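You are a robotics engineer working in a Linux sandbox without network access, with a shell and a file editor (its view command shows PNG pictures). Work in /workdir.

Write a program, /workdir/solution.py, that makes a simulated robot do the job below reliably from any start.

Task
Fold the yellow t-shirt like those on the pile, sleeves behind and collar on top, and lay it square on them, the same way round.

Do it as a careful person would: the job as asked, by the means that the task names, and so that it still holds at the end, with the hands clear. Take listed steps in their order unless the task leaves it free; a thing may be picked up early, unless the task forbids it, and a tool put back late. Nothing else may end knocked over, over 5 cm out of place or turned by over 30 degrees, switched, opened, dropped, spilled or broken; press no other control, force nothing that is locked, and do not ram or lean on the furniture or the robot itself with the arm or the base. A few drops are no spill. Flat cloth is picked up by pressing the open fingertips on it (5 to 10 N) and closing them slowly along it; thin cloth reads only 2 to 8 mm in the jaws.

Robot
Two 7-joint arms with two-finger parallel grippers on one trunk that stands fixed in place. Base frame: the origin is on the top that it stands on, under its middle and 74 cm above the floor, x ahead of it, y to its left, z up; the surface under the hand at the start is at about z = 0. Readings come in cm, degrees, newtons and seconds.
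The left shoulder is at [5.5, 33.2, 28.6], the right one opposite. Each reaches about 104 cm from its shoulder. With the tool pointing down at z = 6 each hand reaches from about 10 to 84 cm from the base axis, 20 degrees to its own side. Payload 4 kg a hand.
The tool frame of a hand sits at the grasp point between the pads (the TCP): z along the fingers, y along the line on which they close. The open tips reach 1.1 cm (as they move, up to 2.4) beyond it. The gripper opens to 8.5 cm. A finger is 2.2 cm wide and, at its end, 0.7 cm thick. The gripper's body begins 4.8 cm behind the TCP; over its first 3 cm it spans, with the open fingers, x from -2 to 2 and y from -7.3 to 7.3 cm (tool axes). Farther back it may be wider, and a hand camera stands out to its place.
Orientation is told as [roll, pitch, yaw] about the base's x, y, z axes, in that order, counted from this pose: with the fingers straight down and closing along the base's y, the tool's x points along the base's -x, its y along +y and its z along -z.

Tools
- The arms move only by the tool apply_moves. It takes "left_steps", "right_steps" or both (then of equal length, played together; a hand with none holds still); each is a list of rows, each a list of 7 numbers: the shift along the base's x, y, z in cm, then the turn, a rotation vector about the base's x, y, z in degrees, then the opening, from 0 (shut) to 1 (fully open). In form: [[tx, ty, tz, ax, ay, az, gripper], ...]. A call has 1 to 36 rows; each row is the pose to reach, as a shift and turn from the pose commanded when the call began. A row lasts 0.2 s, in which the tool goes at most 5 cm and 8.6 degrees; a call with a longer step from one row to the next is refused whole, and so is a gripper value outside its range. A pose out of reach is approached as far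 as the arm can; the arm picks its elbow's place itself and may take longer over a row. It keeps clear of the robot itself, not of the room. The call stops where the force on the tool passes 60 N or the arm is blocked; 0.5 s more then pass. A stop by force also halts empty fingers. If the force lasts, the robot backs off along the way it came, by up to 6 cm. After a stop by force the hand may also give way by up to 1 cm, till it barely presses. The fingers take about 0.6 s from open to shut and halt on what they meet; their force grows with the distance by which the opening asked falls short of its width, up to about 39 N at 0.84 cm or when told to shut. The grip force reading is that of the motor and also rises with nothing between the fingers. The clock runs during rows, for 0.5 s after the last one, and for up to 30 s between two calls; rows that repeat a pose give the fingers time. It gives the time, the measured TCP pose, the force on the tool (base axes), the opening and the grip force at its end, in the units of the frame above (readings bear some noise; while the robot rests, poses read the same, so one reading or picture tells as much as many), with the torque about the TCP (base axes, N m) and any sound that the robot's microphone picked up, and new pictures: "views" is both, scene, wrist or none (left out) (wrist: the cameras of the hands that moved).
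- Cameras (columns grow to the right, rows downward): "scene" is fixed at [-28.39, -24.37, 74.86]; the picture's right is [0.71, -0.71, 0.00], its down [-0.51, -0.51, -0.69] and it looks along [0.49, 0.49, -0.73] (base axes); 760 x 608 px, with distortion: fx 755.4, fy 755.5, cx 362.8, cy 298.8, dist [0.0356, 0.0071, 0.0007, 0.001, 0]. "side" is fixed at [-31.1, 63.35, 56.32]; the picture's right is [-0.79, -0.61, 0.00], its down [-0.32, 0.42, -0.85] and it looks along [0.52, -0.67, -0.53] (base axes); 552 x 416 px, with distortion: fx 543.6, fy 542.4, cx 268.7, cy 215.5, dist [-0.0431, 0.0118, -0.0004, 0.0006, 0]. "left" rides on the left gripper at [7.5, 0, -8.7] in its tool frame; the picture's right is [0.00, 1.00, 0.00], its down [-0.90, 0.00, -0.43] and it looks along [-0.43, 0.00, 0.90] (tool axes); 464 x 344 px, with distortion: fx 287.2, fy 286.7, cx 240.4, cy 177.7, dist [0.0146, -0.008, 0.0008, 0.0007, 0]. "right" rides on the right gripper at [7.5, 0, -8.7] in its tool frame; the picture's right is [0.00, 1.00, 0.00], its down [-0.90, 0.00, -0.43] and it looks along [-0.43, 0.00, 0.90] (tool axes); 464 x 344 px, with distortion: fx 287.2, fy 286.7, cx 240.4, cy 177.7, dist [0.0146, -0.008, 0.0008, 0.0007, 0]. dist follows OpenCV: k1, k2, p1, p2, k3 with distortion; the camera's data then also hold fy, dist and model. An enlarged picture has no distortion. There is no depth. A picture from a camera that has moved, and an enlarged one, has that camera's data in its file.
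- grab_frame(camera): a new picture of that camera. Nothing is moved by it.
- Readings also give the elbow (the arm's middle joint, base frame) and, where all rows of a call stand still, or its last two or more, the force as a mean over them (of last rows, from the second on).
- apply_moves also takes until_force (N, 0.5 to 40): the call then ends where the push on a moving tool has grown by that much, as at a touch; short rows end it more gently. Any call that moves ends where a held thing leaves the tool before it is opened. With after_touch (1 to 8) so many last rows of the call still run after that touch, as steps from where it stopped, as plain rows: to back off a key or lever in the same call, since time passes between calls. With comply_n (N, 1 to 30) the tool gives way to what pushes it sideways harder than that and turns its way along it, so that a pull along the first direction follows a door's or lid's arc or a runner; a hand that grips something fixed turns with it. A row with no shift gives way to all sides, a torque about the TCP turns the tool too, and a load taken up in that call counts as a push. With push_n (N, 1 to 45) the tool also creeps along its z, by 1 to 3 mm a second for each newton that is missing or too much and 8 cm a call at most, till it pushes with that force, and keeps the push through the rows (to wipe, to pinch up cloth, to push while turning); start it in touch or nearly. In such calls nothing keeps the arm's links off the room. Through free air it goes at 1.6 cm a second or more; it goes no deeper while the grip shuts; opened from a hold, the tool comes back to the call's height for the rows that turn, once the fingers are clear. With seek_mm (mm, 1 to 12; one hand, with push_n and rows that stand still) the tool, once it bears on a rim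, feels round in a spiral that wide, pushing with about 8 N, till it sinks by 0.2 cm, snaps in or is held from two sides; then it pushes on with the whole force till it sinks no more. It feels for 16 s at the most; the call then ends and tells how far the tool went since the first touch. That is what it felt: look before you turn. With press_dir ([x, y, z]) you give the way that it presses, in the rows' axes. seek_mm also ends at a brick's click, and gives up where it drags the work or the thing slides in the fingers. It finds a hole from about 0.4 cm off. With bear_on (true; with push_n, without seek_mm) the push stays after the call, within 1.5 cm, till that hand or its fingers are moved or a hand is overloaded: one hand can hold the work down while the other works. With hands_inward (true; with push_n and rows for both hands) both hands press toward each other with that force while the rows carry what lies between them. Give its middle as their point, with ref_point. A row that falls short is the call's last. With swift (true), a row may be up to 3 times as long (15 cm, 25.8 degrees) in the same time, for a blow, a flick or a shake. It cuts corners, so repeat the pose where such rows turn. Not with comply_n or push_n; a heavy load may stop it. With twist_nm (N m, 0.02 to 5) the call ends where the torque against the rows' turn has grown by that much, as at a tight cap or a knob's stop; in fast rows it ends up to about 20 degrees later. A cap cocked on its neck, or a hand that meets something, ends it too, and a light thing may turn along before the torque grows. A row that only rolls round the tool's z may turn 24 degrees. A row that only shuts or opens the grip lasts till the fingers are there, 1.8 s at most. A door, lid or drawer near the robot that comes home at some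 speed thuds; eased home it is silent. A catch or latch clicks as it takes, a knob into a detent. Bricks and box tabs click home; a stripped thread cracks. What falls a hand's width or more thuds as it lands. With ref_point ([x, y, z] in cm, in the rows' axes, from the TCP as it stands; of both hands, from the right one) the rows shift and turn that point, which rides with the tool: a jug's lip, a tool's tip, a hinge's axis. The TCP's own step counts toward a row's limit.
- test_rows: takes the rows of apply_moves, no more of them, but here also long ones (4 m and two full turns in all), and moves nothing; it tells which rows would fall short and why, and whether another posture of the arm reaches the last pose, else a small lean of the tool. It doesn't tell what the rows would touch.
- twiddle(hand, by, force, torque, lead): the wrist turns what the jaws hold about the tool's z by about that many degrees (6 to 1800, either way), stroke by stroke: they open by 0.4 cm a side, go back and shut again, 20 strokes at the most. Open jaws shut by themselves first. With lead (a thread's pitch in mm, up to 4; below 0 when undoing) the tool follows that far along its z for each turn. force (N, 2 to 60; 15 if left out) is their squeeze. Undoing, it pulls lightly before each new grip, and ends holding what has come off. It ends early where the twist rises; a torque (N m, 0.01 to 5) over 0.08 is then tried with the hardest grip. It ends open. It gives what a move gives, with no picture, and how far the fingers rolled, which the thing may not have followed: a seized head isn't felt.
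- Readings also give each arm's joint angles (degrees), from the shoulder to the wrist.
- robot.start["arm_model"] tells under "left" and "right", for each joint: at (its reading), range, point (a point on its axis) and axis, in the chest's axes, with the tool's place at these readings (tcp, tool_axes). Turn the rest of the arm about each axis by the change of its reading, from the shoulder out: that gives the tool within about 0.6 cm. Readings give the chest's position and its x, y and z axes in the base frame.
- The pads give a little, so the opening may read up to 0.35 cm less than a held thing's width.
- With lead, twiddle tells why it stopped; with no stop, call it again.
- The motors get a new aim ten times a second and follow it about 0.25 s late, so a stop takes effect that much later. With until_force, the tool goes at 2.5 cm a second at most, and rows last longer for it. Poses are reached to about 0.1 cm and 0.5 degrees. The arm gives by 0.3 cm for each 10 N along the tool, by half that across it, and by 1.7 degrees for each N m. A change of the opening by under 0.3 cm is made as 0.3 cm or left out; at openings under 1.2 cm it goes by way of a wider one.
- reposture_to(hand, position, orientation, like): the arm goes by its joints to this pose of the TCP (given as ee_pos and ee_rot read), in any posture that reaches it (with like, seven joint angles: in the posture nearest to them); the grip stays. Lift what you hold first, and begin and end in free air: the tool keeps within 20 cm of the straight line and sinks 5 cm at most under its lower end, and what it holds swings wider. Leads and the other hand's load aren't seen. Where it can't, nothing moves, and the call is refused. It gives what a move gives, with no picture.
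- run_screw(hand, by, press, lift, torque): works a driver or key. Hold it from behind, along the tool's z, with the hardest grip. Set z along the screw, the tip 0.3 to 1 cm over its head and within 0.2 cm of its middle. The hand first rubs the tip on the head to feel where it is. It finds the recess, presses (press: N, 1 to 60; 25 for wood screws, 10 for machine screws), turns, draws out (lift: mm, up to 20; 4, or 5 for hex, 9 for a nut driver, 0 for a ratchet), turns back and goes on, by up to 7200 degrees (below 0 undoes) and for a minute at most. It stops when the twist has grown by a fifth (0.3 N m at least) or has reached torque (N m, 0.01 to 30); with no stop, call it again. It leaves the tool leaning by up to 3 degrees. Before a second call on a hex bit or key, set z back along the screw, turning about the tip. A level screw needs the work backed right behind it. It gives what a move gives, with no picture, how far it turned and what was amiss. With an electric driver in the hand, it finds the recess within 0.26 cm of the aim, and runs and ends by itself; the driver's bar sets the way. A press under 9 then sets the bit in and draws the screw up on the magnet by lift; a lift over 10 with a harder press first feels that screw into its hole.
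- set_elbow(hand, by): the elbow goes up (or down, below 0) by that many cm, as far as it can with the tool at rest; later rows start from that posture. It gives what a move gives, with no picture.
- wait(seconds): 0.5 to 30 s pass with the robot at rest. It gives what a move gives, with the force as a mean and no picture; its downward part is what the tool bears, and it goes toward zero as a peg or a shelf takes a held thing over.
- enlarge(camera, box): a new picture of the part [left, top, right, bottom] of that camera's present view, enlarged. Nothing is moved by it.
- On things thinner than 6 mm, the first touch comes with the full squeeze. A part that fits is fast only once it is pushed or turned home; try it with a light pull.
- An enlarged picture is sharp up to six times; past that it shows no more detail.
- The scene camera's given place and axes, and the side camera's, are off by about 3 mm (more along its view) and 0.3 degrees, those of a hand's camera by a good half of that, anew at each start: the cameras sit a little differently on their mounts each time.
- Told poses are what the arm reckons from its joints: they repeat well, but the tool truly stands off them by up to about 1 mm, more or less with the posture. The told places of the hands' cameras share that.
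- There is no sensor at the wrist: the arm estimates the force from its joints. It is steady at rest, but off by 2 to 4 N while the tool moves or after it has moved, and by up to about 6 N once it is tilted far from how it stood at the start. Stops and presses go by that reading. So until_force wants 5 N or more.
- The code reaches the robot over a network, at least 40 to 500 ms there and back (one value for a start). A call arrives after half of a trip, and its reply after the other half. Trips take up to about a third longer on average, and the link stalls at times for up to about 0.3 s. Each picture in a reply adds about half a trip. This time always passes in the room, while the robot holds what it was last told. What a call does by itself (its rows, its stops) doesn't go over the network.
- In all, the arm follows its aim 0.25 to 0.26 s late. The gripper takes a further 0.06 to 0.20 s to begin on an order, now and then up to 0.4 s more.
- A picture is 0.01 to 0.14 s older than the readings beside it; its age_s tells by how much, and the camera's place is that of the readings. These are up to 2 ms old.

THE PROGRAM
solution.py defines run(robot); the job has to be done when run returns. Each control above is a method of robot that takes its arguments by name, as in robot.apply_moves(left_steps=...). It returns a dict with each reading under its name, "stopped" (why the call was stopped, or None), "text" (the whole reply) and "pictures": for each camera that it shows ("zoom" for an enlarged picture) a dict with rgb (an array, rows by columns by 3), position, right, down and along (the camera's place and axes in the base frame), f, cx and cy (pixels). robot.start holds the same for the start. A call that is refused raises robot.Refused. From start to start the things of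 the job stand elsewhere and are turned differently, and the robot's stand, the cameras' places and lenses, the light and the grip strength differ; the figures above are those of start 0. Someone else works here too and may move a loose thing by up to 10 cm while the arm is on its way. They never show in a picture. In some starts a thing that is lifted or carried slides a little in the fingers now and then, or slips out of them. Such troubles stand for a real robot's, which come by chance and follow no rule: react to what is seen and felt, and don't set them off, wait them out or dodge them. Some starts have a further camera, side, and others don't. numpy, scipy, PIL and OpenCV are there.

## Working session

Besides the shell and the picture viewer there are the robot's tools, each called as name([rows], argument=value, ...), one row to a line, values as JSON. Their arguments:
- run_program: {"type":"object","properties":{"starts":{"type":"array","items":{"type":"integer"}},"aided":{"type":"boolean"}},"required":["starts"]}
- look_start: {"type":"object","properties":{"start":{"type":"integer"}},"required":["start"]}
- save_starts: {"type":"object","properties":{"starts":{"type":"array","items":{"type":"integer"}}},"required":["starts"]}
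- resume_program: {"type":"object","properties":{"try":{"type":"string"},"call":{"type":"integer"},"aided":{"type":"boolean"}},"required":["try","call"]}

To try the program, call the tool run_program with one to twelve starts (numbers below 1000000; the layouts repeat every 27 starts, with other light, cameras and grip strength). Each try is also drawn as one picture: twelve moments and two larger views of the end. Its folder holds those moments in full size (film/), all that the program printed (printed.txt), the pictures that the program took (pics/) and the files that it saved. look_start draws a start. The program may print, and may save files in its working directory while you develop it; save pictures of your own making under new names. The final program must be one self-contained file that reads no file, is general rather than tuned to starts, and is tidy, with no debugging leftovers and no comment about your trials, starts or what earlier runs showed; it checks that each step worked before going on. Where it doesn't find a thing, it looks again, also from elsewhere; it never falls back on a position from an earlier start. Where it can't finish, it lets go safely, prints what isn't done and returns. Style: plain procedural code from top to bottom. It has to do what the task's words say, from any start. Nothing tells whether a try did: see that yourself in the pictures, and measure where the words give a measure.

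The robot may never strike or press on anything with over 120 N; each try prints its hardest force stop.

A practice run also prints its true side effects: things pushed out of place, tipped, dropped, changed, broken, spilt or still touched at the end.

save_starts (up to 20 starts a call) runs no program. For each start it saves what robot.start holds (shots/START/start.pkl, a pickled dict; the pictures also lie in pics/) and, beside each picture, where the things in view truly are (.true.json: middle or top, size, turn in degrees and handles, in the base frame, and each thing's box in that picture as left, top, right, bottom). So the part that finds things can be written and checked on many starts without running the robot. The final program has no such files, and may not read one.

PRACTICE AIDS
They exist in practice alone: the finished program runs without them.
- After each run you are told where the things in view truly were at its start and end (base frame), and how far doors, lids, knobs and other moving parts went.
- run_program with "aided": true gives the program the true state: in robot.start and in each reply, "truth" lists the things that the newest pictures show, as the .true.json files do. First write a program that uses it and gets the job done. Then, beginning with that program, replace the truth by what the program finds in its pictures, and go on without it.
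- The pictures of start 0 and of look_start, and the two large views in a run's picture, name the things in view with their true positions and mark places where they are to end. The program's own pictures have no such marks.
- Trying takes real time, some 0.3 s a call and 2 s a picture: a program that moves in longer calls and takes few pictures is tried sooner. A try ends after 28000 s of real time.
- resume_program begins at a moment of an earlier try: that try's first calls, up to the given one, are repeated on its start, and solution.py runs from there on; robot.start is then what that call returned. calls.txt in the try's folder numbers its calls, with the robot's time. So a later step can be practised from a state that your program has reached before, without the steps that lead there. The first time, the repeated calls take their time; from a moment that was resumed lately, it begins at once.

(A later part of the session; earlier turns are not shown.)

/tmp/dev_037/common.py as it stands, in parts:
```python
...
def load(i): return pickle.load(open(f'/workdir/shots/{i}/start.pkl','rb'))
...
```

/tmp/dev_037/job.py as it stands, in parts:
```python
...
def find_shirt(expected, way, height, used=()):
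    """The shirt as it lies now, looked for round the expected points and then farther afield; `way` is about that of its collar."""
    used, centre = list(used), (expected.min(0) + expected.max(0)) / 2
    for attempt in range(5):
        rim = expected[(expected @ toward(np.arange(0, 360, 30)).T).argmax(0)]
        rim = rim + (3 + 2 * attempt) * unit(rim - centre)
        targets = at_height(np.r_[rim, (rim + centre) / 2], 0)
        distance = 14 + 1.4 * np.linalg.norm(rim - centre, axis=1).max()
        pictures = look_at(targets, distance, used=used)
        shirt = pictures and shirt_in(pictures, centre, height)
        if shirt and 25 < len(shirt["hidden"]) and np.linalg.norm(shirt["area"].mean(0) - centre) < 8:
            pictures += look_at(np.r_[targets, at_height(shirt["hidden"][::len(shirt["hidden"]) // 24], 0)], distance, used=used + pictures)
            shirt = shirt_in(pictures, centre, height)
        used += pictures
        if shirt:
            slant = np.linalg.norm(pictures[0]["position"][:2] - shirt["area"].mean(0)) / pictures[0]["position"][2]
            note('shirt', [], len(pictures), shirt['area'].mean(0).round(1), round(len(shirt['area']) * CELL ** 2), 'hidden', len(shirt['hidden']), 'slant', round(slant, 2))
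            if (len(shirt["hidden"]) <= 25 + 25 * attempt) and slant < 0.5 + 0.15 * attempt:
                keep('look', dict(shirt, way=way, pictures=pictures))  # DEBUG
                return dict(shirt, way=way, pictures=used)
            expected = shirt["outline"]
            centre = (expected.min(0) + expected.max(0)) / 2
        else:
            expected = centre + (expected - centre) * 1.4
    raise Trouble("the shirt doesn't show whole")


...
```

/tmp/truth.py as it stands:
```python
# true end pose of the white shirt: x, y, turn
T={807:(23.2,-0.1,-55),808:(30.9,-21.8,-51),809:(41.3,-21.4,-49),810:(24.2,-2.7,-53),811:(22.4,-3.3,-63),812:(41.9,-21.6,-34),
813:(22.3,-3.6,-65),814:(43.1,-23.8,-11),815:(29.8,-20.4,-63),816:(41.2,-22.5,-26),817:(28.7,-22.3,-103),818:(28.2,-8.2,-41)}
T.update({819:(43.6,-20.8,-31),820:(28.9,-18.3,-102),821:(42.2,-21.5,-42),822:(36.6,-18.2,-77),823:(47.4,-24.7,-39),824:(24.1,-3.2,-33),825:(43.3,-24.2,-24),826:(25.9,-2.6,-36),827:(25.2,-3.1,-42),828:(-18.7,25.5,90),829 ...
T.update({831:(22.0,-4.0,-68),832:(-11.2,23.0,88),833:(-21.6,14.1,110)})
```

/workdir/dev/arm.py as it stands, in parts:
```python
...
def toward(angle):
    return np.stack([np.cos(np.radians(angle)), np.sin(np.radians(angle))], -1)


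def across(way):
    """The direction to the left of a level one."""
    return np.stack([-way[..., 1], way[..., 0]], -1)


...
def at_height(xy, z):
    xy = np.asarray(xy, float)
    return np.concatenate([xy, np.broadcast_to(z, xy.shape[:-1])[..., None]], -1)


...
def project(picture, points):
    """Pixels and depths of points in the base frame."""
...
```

View /workdir/dev/v.png

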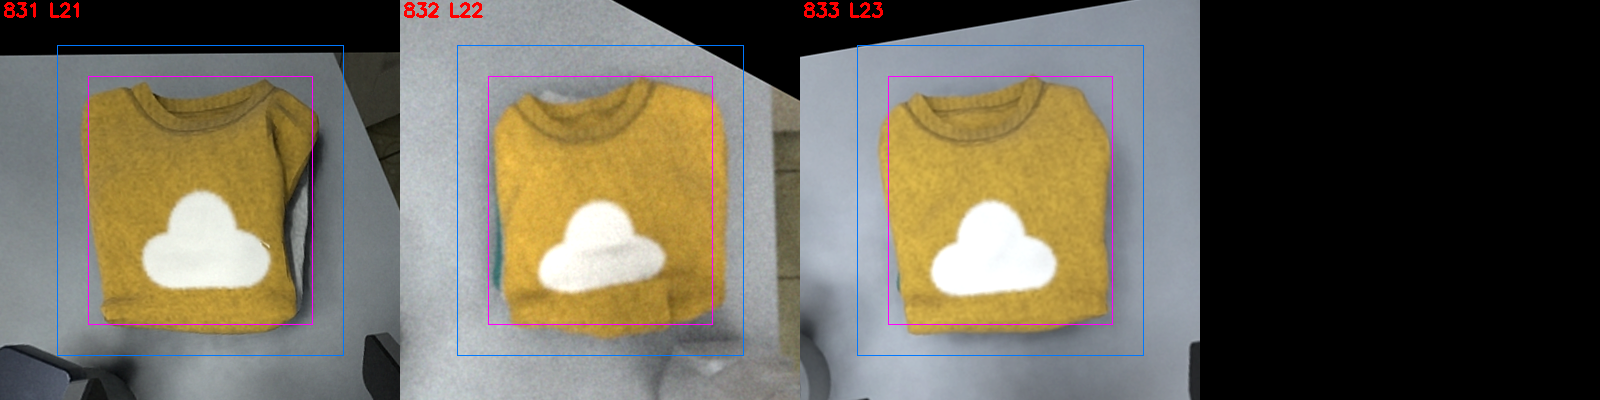

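```bash
cd /workdir; cat > /tmp/close.py <<'EOF'
import sys,glob,json,os; sys.path[:0]=['/workdir/dev','/tmp']; os.chdir('/tmp')
from job import *
from truth import T
ims=[]; px=780; S=26
for s in map(int,sys.argv[1:]):
    d=glob.glob(f'/workdir/runs/*_start{s}')[-1]
    x,y,t=T[s]; c=np.array([x,y]); a=toward(t+90.); b=across(a)
    f=sorted(glob.glob(d+'/pics/*.png'),key=lambda f:int(os.path.basename(f).split('_')[0]))[-1]
    p={k:(np.array(v) if isinstance(v,list) else v) for k,v in json.load(open(f[:-3]+'json')).items()}
    p['rgb']=cv2.imread(f)[...,::-1].copy()
    g=np.linspace(S/2,-S/2,px); pl=c+g[:,None,None]*a+g[None,:,None]*b
    v=cv2.remap(p['rgb'],project(p,at_height(pl,5.5))[0].astype(np.float32),None,cv2.INTER_CUBIC).astype(float)
    v=np.clip(v*(225/max(1,np.percentile(v.max(2),95))),0,255).astype(np.uint8)
    hsv=cv2.cvtColor(v,cv2.COLOR_RGB2HSV); m=(hsv[...,0]>10)&(hsv[...,0]<35)&(hsv[...,1]>130)&(hsv[...,2]>70)
    print(s,os.path.basename(f),'camera',p['position'].round(1),'along',p['along'].round(2))
    for u in (7,5,3,0,-3,-6,-8):
        r=int(px/2-u*px/S); k=np.flatnonzero(m[r]); print('   at',u,'left',round((k[0]-px/2)*S/px,1),'right',round((k[-1]-px/2)*S/px,1),'width',round((k[-1]-k[0])*S/px,1))
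    h=(np.array([9,9.95])*px/S).astype(int); cv2.rectangle(v,tuple((px//2-h).tolist()),tuple((px//2+h).tolist()),(255,0,255),1)
    cv2.putText(v,f'{s}',(3,20),0,0.8,(255,0,0),2); ims.append(v)
while len(ims)%2: ims.append(ims[0]*0)
cv2.imwrite('/workdir/dev/v2.png',np.vstack([np.hstack(ims[i:i+2]) for i in range(0,len(ims),2)])[...,::-1])
EOF
OMP_NUM_THREADS=1 python /tmp/close.py 831 832 827 826; ls runs/039_start831/film
```

```text
831 296_left.png camera [ 15.4 -14.9  34.1] along [ 0.    0.21 -0.98]
   at 7 left -8.9 right 8.7 width 17.6
   at 5 left -9.1 right 9.2 width 18.3
   at 3 left -8.9 right 8.5 width 17.4
   at 0 left -8.6 right 6.7 width 15.3
   at -3 left -8.1 right 6.7 width 14.8
   at -6 left -7.6 right 7.1 width 14.7
   at -8 left -7.3 right 7.6 width 14.9
832 287_right.png camera [-4.4 19.3 41. ] along [-0.  0. -1.]
   at 7 left -7.4 right 9.2 width 16.6
   at 5 left -8.3 right 9.7 width 18.0
   at 3 left -8.2 right 9.8 width 18.0
   at 0 left -8.0 right 9.8 width 17.8
   at -3 left -7.5 right 9.6 width 17.1
   at -6 left -7.5 right 9.7 width 17.2
   at -8 left -7.3 right 9.6 width 16.9
827 297_right.png camera [19.1  7.8 34.2] along [-0.   -0.21 -0.98]
   at 7 left -9.4 right 7.7 width 17.1
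   at 5 left -9.0 right 7.9 width 16.9
   at 3 left -8.7 right 8.2 width 16.9
   at 0 left -7.9 right 8.3 width 16.3
   at -3 left -7.2 right 8.4 width 15.6
   at -6 left -6.9 right 8.6 width 15.5
   at -8 left -6.6 right 8.8 width 15.3
826 252_right.png camera [19.8  8.3 34.1] along [-0.   -0.21 -0.98]
   at 7 left -8.0 right 8.0 width 16.0
   at 5 left -8.5 right 8.2 width 16.7
   at 3 left -7.8 right 8.3 width 16.1
   at 0 left -7.5 right 8.5 width 16.0
   at -3 left -7.2 right 8.7 width 15.9
   at -6 left -7.3 right 8.7 width 16.0
   at -8 left -7.3 right 9.4 width 16.7
00_0s.png
01_33s.png
02_64s.png
03_91s.png
04_117s.png
05_154s.png
06_233s.png
07_325s.png
08_405s.png
09_507s.png
10_630s.png
11_755s.png
```

View /workdir/dev/v2.png

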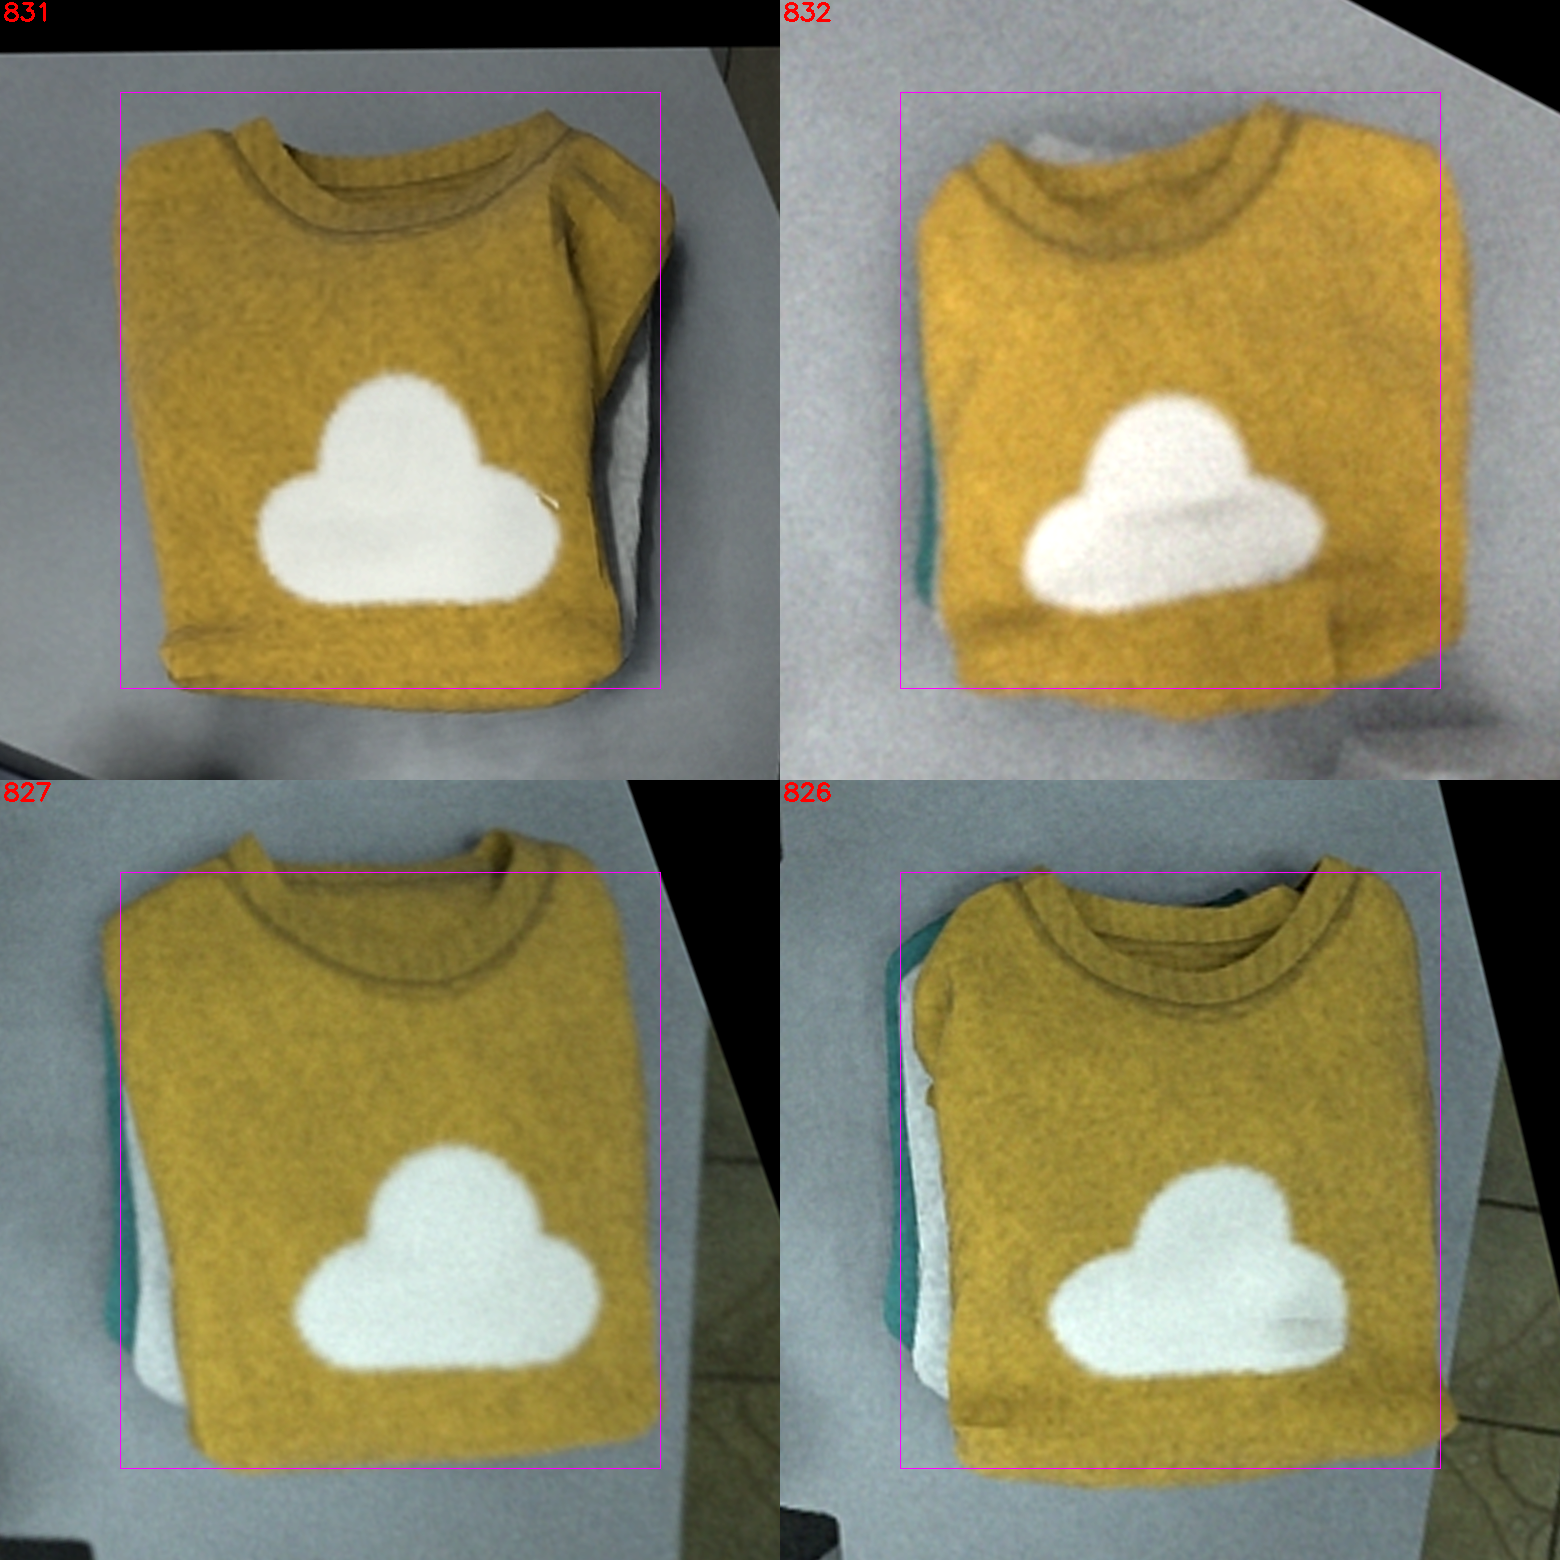

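View /workdir/runs/039_start831/film.png

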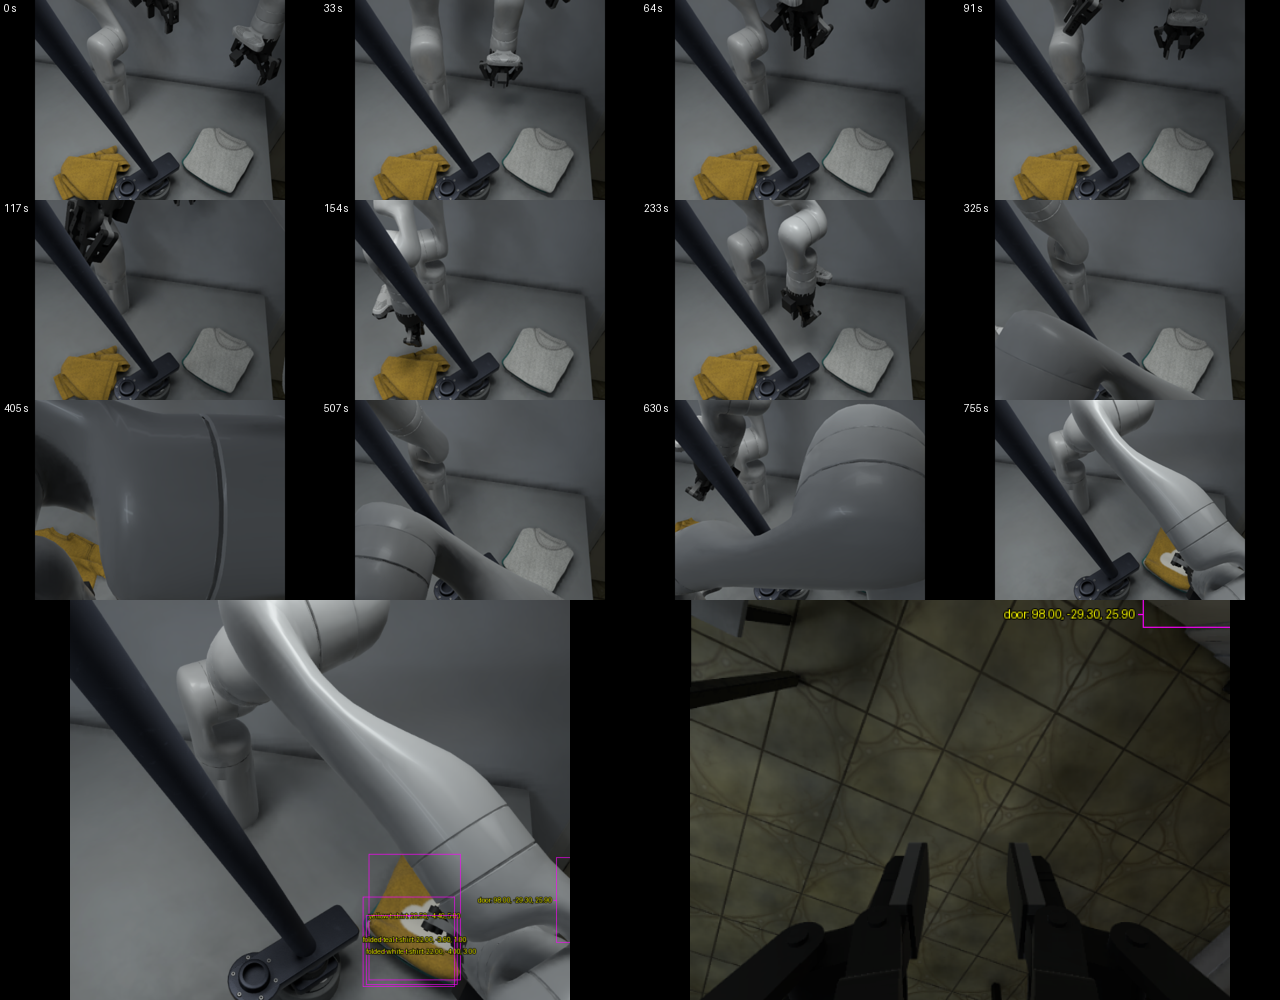

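View /workdir/runs/039_start832/film.png

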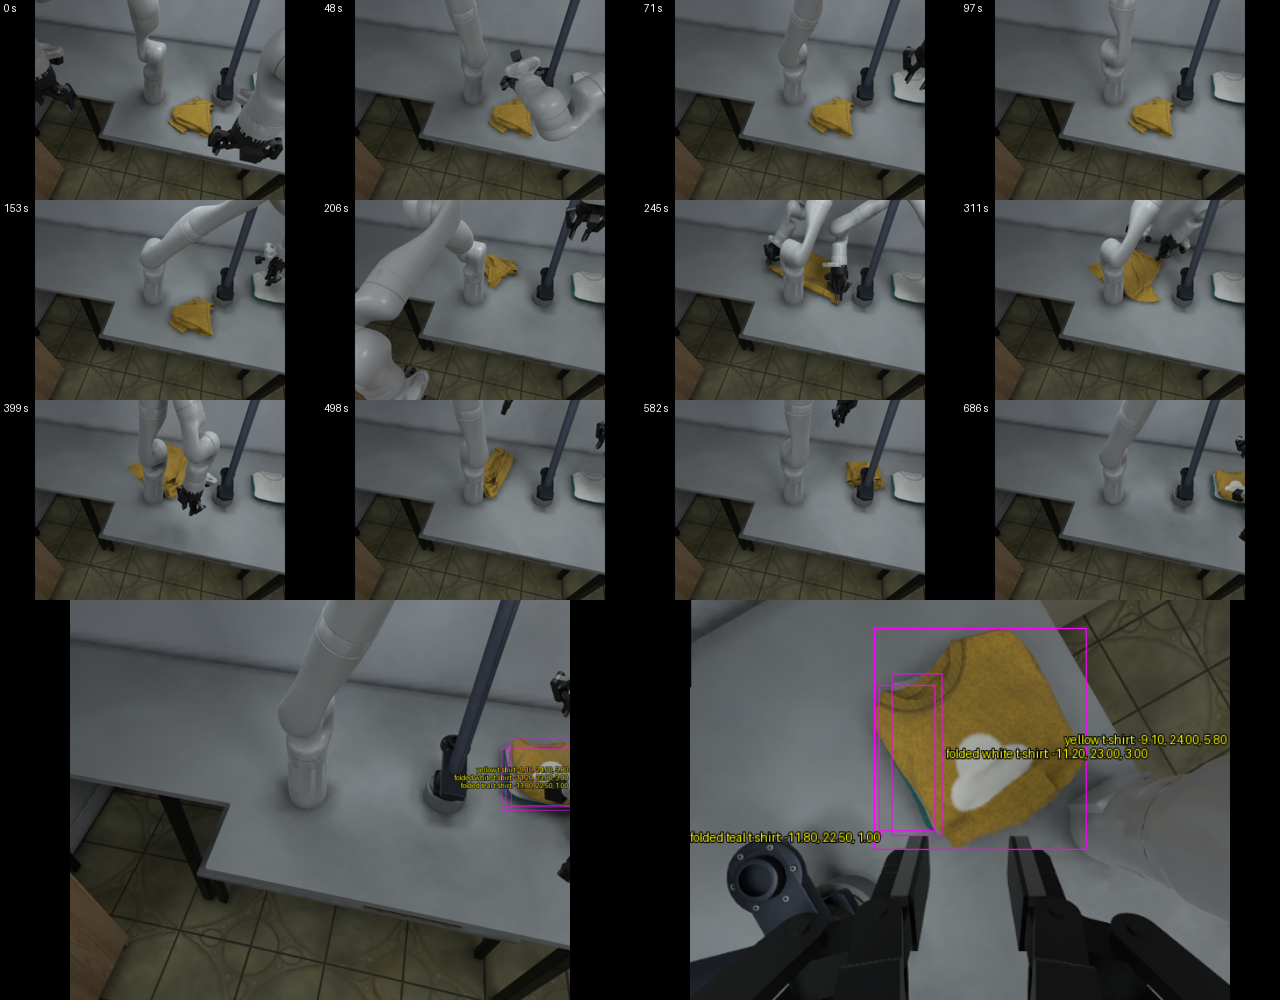

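```bash
cd /workdir; python - <<'EOF'
import glob,os,cv2,numpy as np
fs=sorted(glob.glob('runs/039_start831/pics/*.png'),key=lambda f:int(os.path.basename(f).split('_')[0]))
ims=[]
for f in fs:
    im=cv2.imread(f); h=cv2.cvtColor(im,cv2.COLOR_BGR2HSV)
    if 'scene' in f or 'side' in f: continue
    if ((h[...,0]>12)&(h[...,0]<35)&(h[...,1]>130)&(h[...,2]>50)).mean()<0.04: continue
    im=np.clip(im*(230/np.percentile(im.max(2),97)),0,255).astype(np.uint8)
    im=cv2.resize(im,(348,258)); cv2.putText(im,os.path.basename(f)[:-4],(3,16),0,0.55,(0,0,255),2); ims.append(im)
print(len(fs),len(ims)); ims=ims[-30:]
while len(ims)%5: ims.append(ims[0]*0)
cv2.imwrite('dev/v3.png',np.vstack([np.hstack(ims[i:i+5]) for i in range(0,len(ims),5)]))
EOF
```

```text
33 19
```

View /workdir/dev/v3.png

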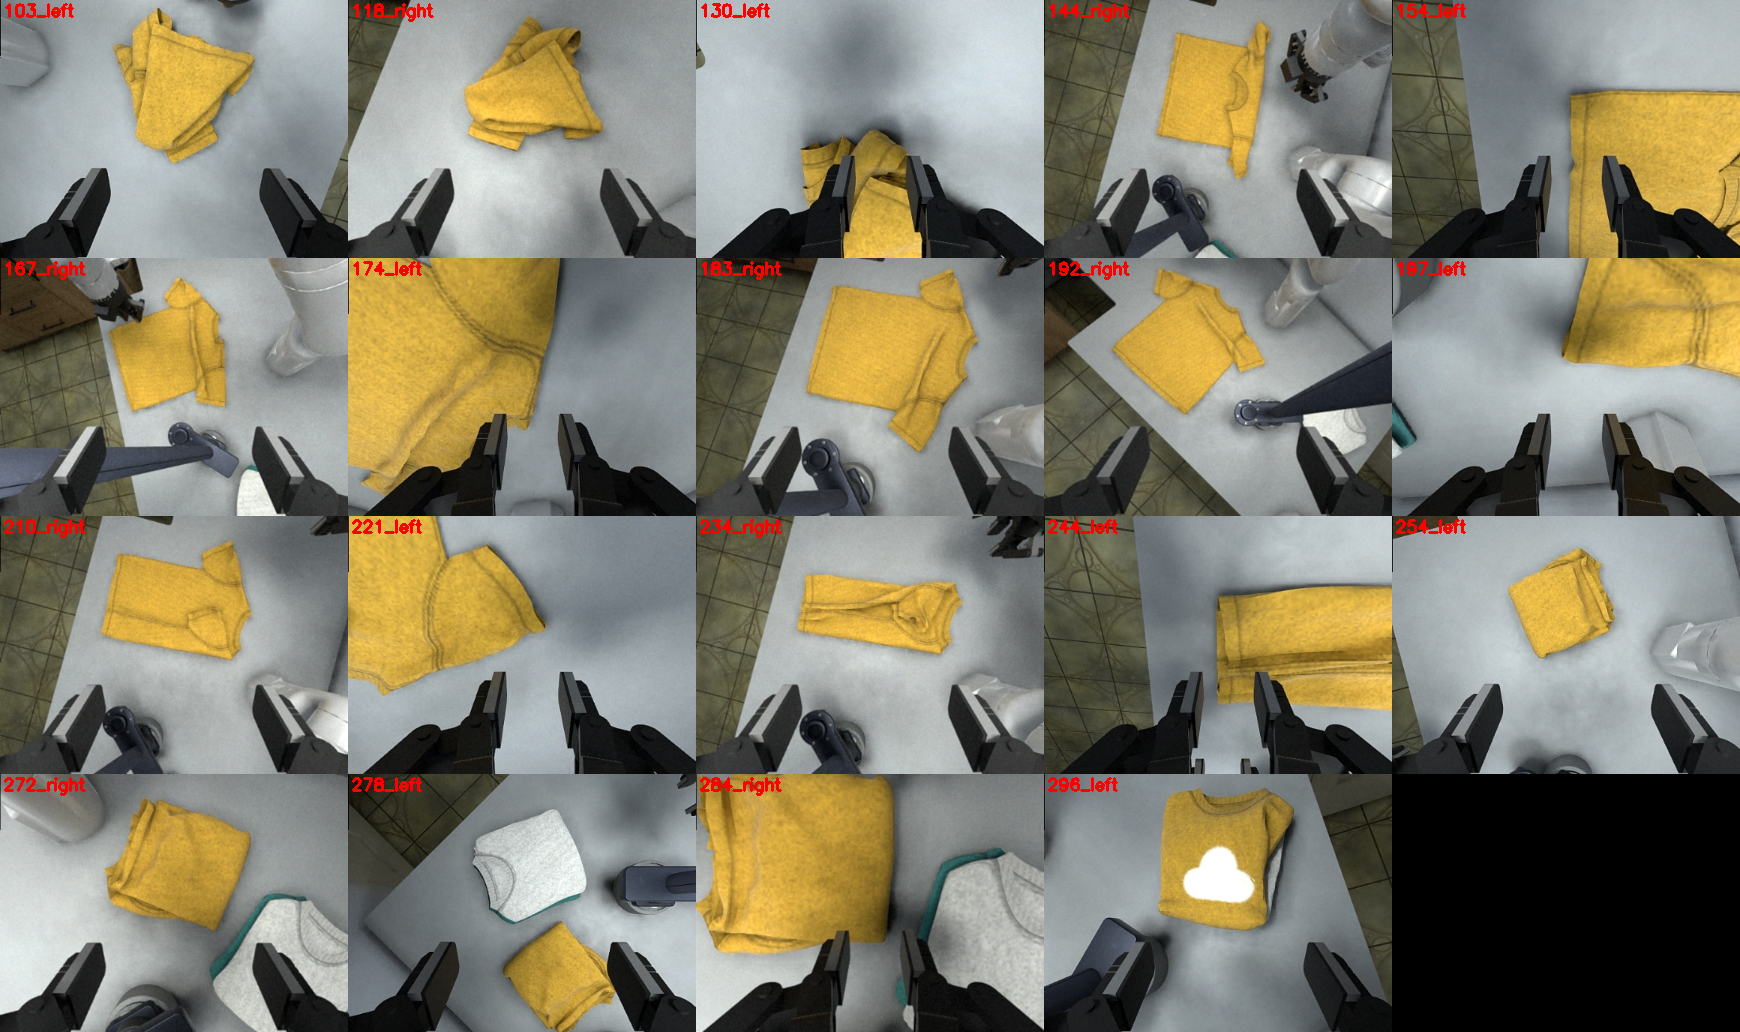

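```bash
cd /workdir; cat > /tmp/widths.py <<'EOF'
import sys,glob,json,os; sys.path[:0]=['/workdir/dev','/tmp']; os.chdir('/tmp')
from job import *
from truth import T
px=780; S=26
for s in range(807,834):
    d=glob.glob(f'/workdir/runs/*_start{s}')[-1]
    x,y,t=T[s]; c=np.array([x,y]); a=toward(t+90.); b=across(a)
    f=sorted(glob.glob(d+'/pics/*.png'),key=lambda f:int(os.path.basename(f).split('_')[0]))[-1]
    p={k:(np.array(v) if isinstance(v,list) else v) for k,v in json.load(open(f[:-3]+'json')).items()}
    p['rgb']=cv2.imread(f)[...,::-1].copy()
    g=np.linspace(S/2,-S/2,px); pl=c+g[:,None,None]*a+g[None,:,None]*b
    v=cv2.remap(p['rgb'],project(p,at_height(pl,5.0))[0].astype(np.float32),None,cv2.INTER_CUBIC).astype(float)
    v=np.clip(v*(225/max(1,np.percentile(v.max(2),95))),0,255).astype(np.uint8)
    hsv=cv2.cvtColor(v,cv2.COLOR_RGB2HSV); m=((hsv[...,0]>10)&(hsv[...,0]<35)&(hsv[...,1]>120)&(hsv[...,2]>70)).astype(np.uint8)
    k=max(cv2.findContours(m,cv2.RETR_EXTERNAL,cv2.CHAIN_APPROX_NONE)[0],key=cv2.contourArea); m=cv2.drawContours(m*0,[k],0,1,-1)
    us=np.arange(-7,7.01,.25); e=np.array([np.flatnonzero(m[int(px/2-u*px/S)])[[0,-1]] for u in us]); e=(e-px/2)*S/px; w=e[:,1]-e[:,0]
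    print(s,'width median %.1f min %.1f max %.1f'%(np.median(w),w.min(),w.max()),'| worst edge off pile %.1f'%np.abs(e-(-9,9)).max(),
          '| beyond own side %.1f'%max(np.median(e[:,0])-e[:,0].min(),e[:,1].max()-np.median(e[:,1])))
EOF
OMP_NUM_THREADS=1 python /tmp/widths.py; md5sum solution.py
```

```text
807 width median 17.4 min 16.3 max 18.0 | worst edge off pile 1.5 | beyond own side 0.5
808 width median 17.4 min 16.5 max 18.0 | worst edge off pile 1.2 | beyond own side 0.8
809 width median 17.3 min 16.8 max 18.1 | worst edge off pile 1.7 | beyond own side 0.9
810 width median 18.9 min 17.2 max 20.0 | worst edge off pile 2.0 | beyond own side 0.6
811 width median 17.0 min 16.8 max 17.5 | worst edge off pile 1.0 | beyond own side 0.5
812 width median 18.2 min 17.6 max 19.1 | worst edge off pile 2.2 | beyond own side 0.7
813 width median 18.8 min 18.2 max 19.9 | worst edge off pile 1.6 | beyond own side 1.1
814 width median 17.1 min 16.7 max 17.6 | worst edge off pile 1.3 | beyond own side 0.4
815 width median 17.1 min 16.0 max 18.3 | worst edge off pile 1.8 | beyond own side 0.7
816 width median 16.0 min 15.5 max 16.9 | worst edge off pile 1.4 | beyond own side 0.8
817 width median 17.2 min 16.7 max 17.8 | worst edge off pile 1.3 | beyond own side 0.3
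818 width median 17.7 min 16.1 max 18.2 | worst edge off pile 1.8 | beyond own side 0.4
819 width median 16.7 min 16.0 max 17.5 | worst edge off pile 1.5 | beyond own side 0.8
820 width median 17.1 min 16.7 max 17.3 | worst edge off pile 1.4 | beyond own side 0.3
821 width median 17.3 min 16.2 max 18.5 | worst edge off pile 1.7 | beyond own side 0.9
822 width median 18.2 min 16.9 max 18.6 | worst edge off pile 1.2 | beyond own side 0.3
823 width median 16.4 min 15.9 max 16.8 | worst edge off pile 1.9 | beyond own side 1.0
824 width median 17.3 min 16.6 max 18.3 | worst edge off pile 1.1 | beyond own side 0.6
825 width median 15.9 min 15.3 max 16.3 | worst edge off pile 1.9 | beyond own side 0.4
826 width median 16.4 min 16.2 max 17.1 | worst edge off pile 1.9 | beyond own side 1.0
827 width median 16.6 min 15.9 max 17.4 | worst edge off pile 2.3 | beyond own side 1.5
828 width median 15.9 min 15.2 max 16.2 | worst edge off pile 1.8 | beyond own side 0.2
829 width median 16.5 min 16.1 max 17.3 | worst edge off pile 1.7 | beyond own side 0.7
830 width median 15.9 min 15.6 max 16.5 | worst edge off pile 1.8 | beyond own side 0.4
831 width median 15.6 min 15.0 max 18.8 | worst edge off pile 2.4 | beyond own side 2.0
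832 width median 17.9 min 17.1 max 18.5 | worst edge off pile 1.5 | beyond own side 0.5
833 width median 17.2 min 15.9 max 18.3 | worst edge off pile 1.7 | beyond own side 0.6
09712a7d1458b305467624cc27a6947b  solution.py
```

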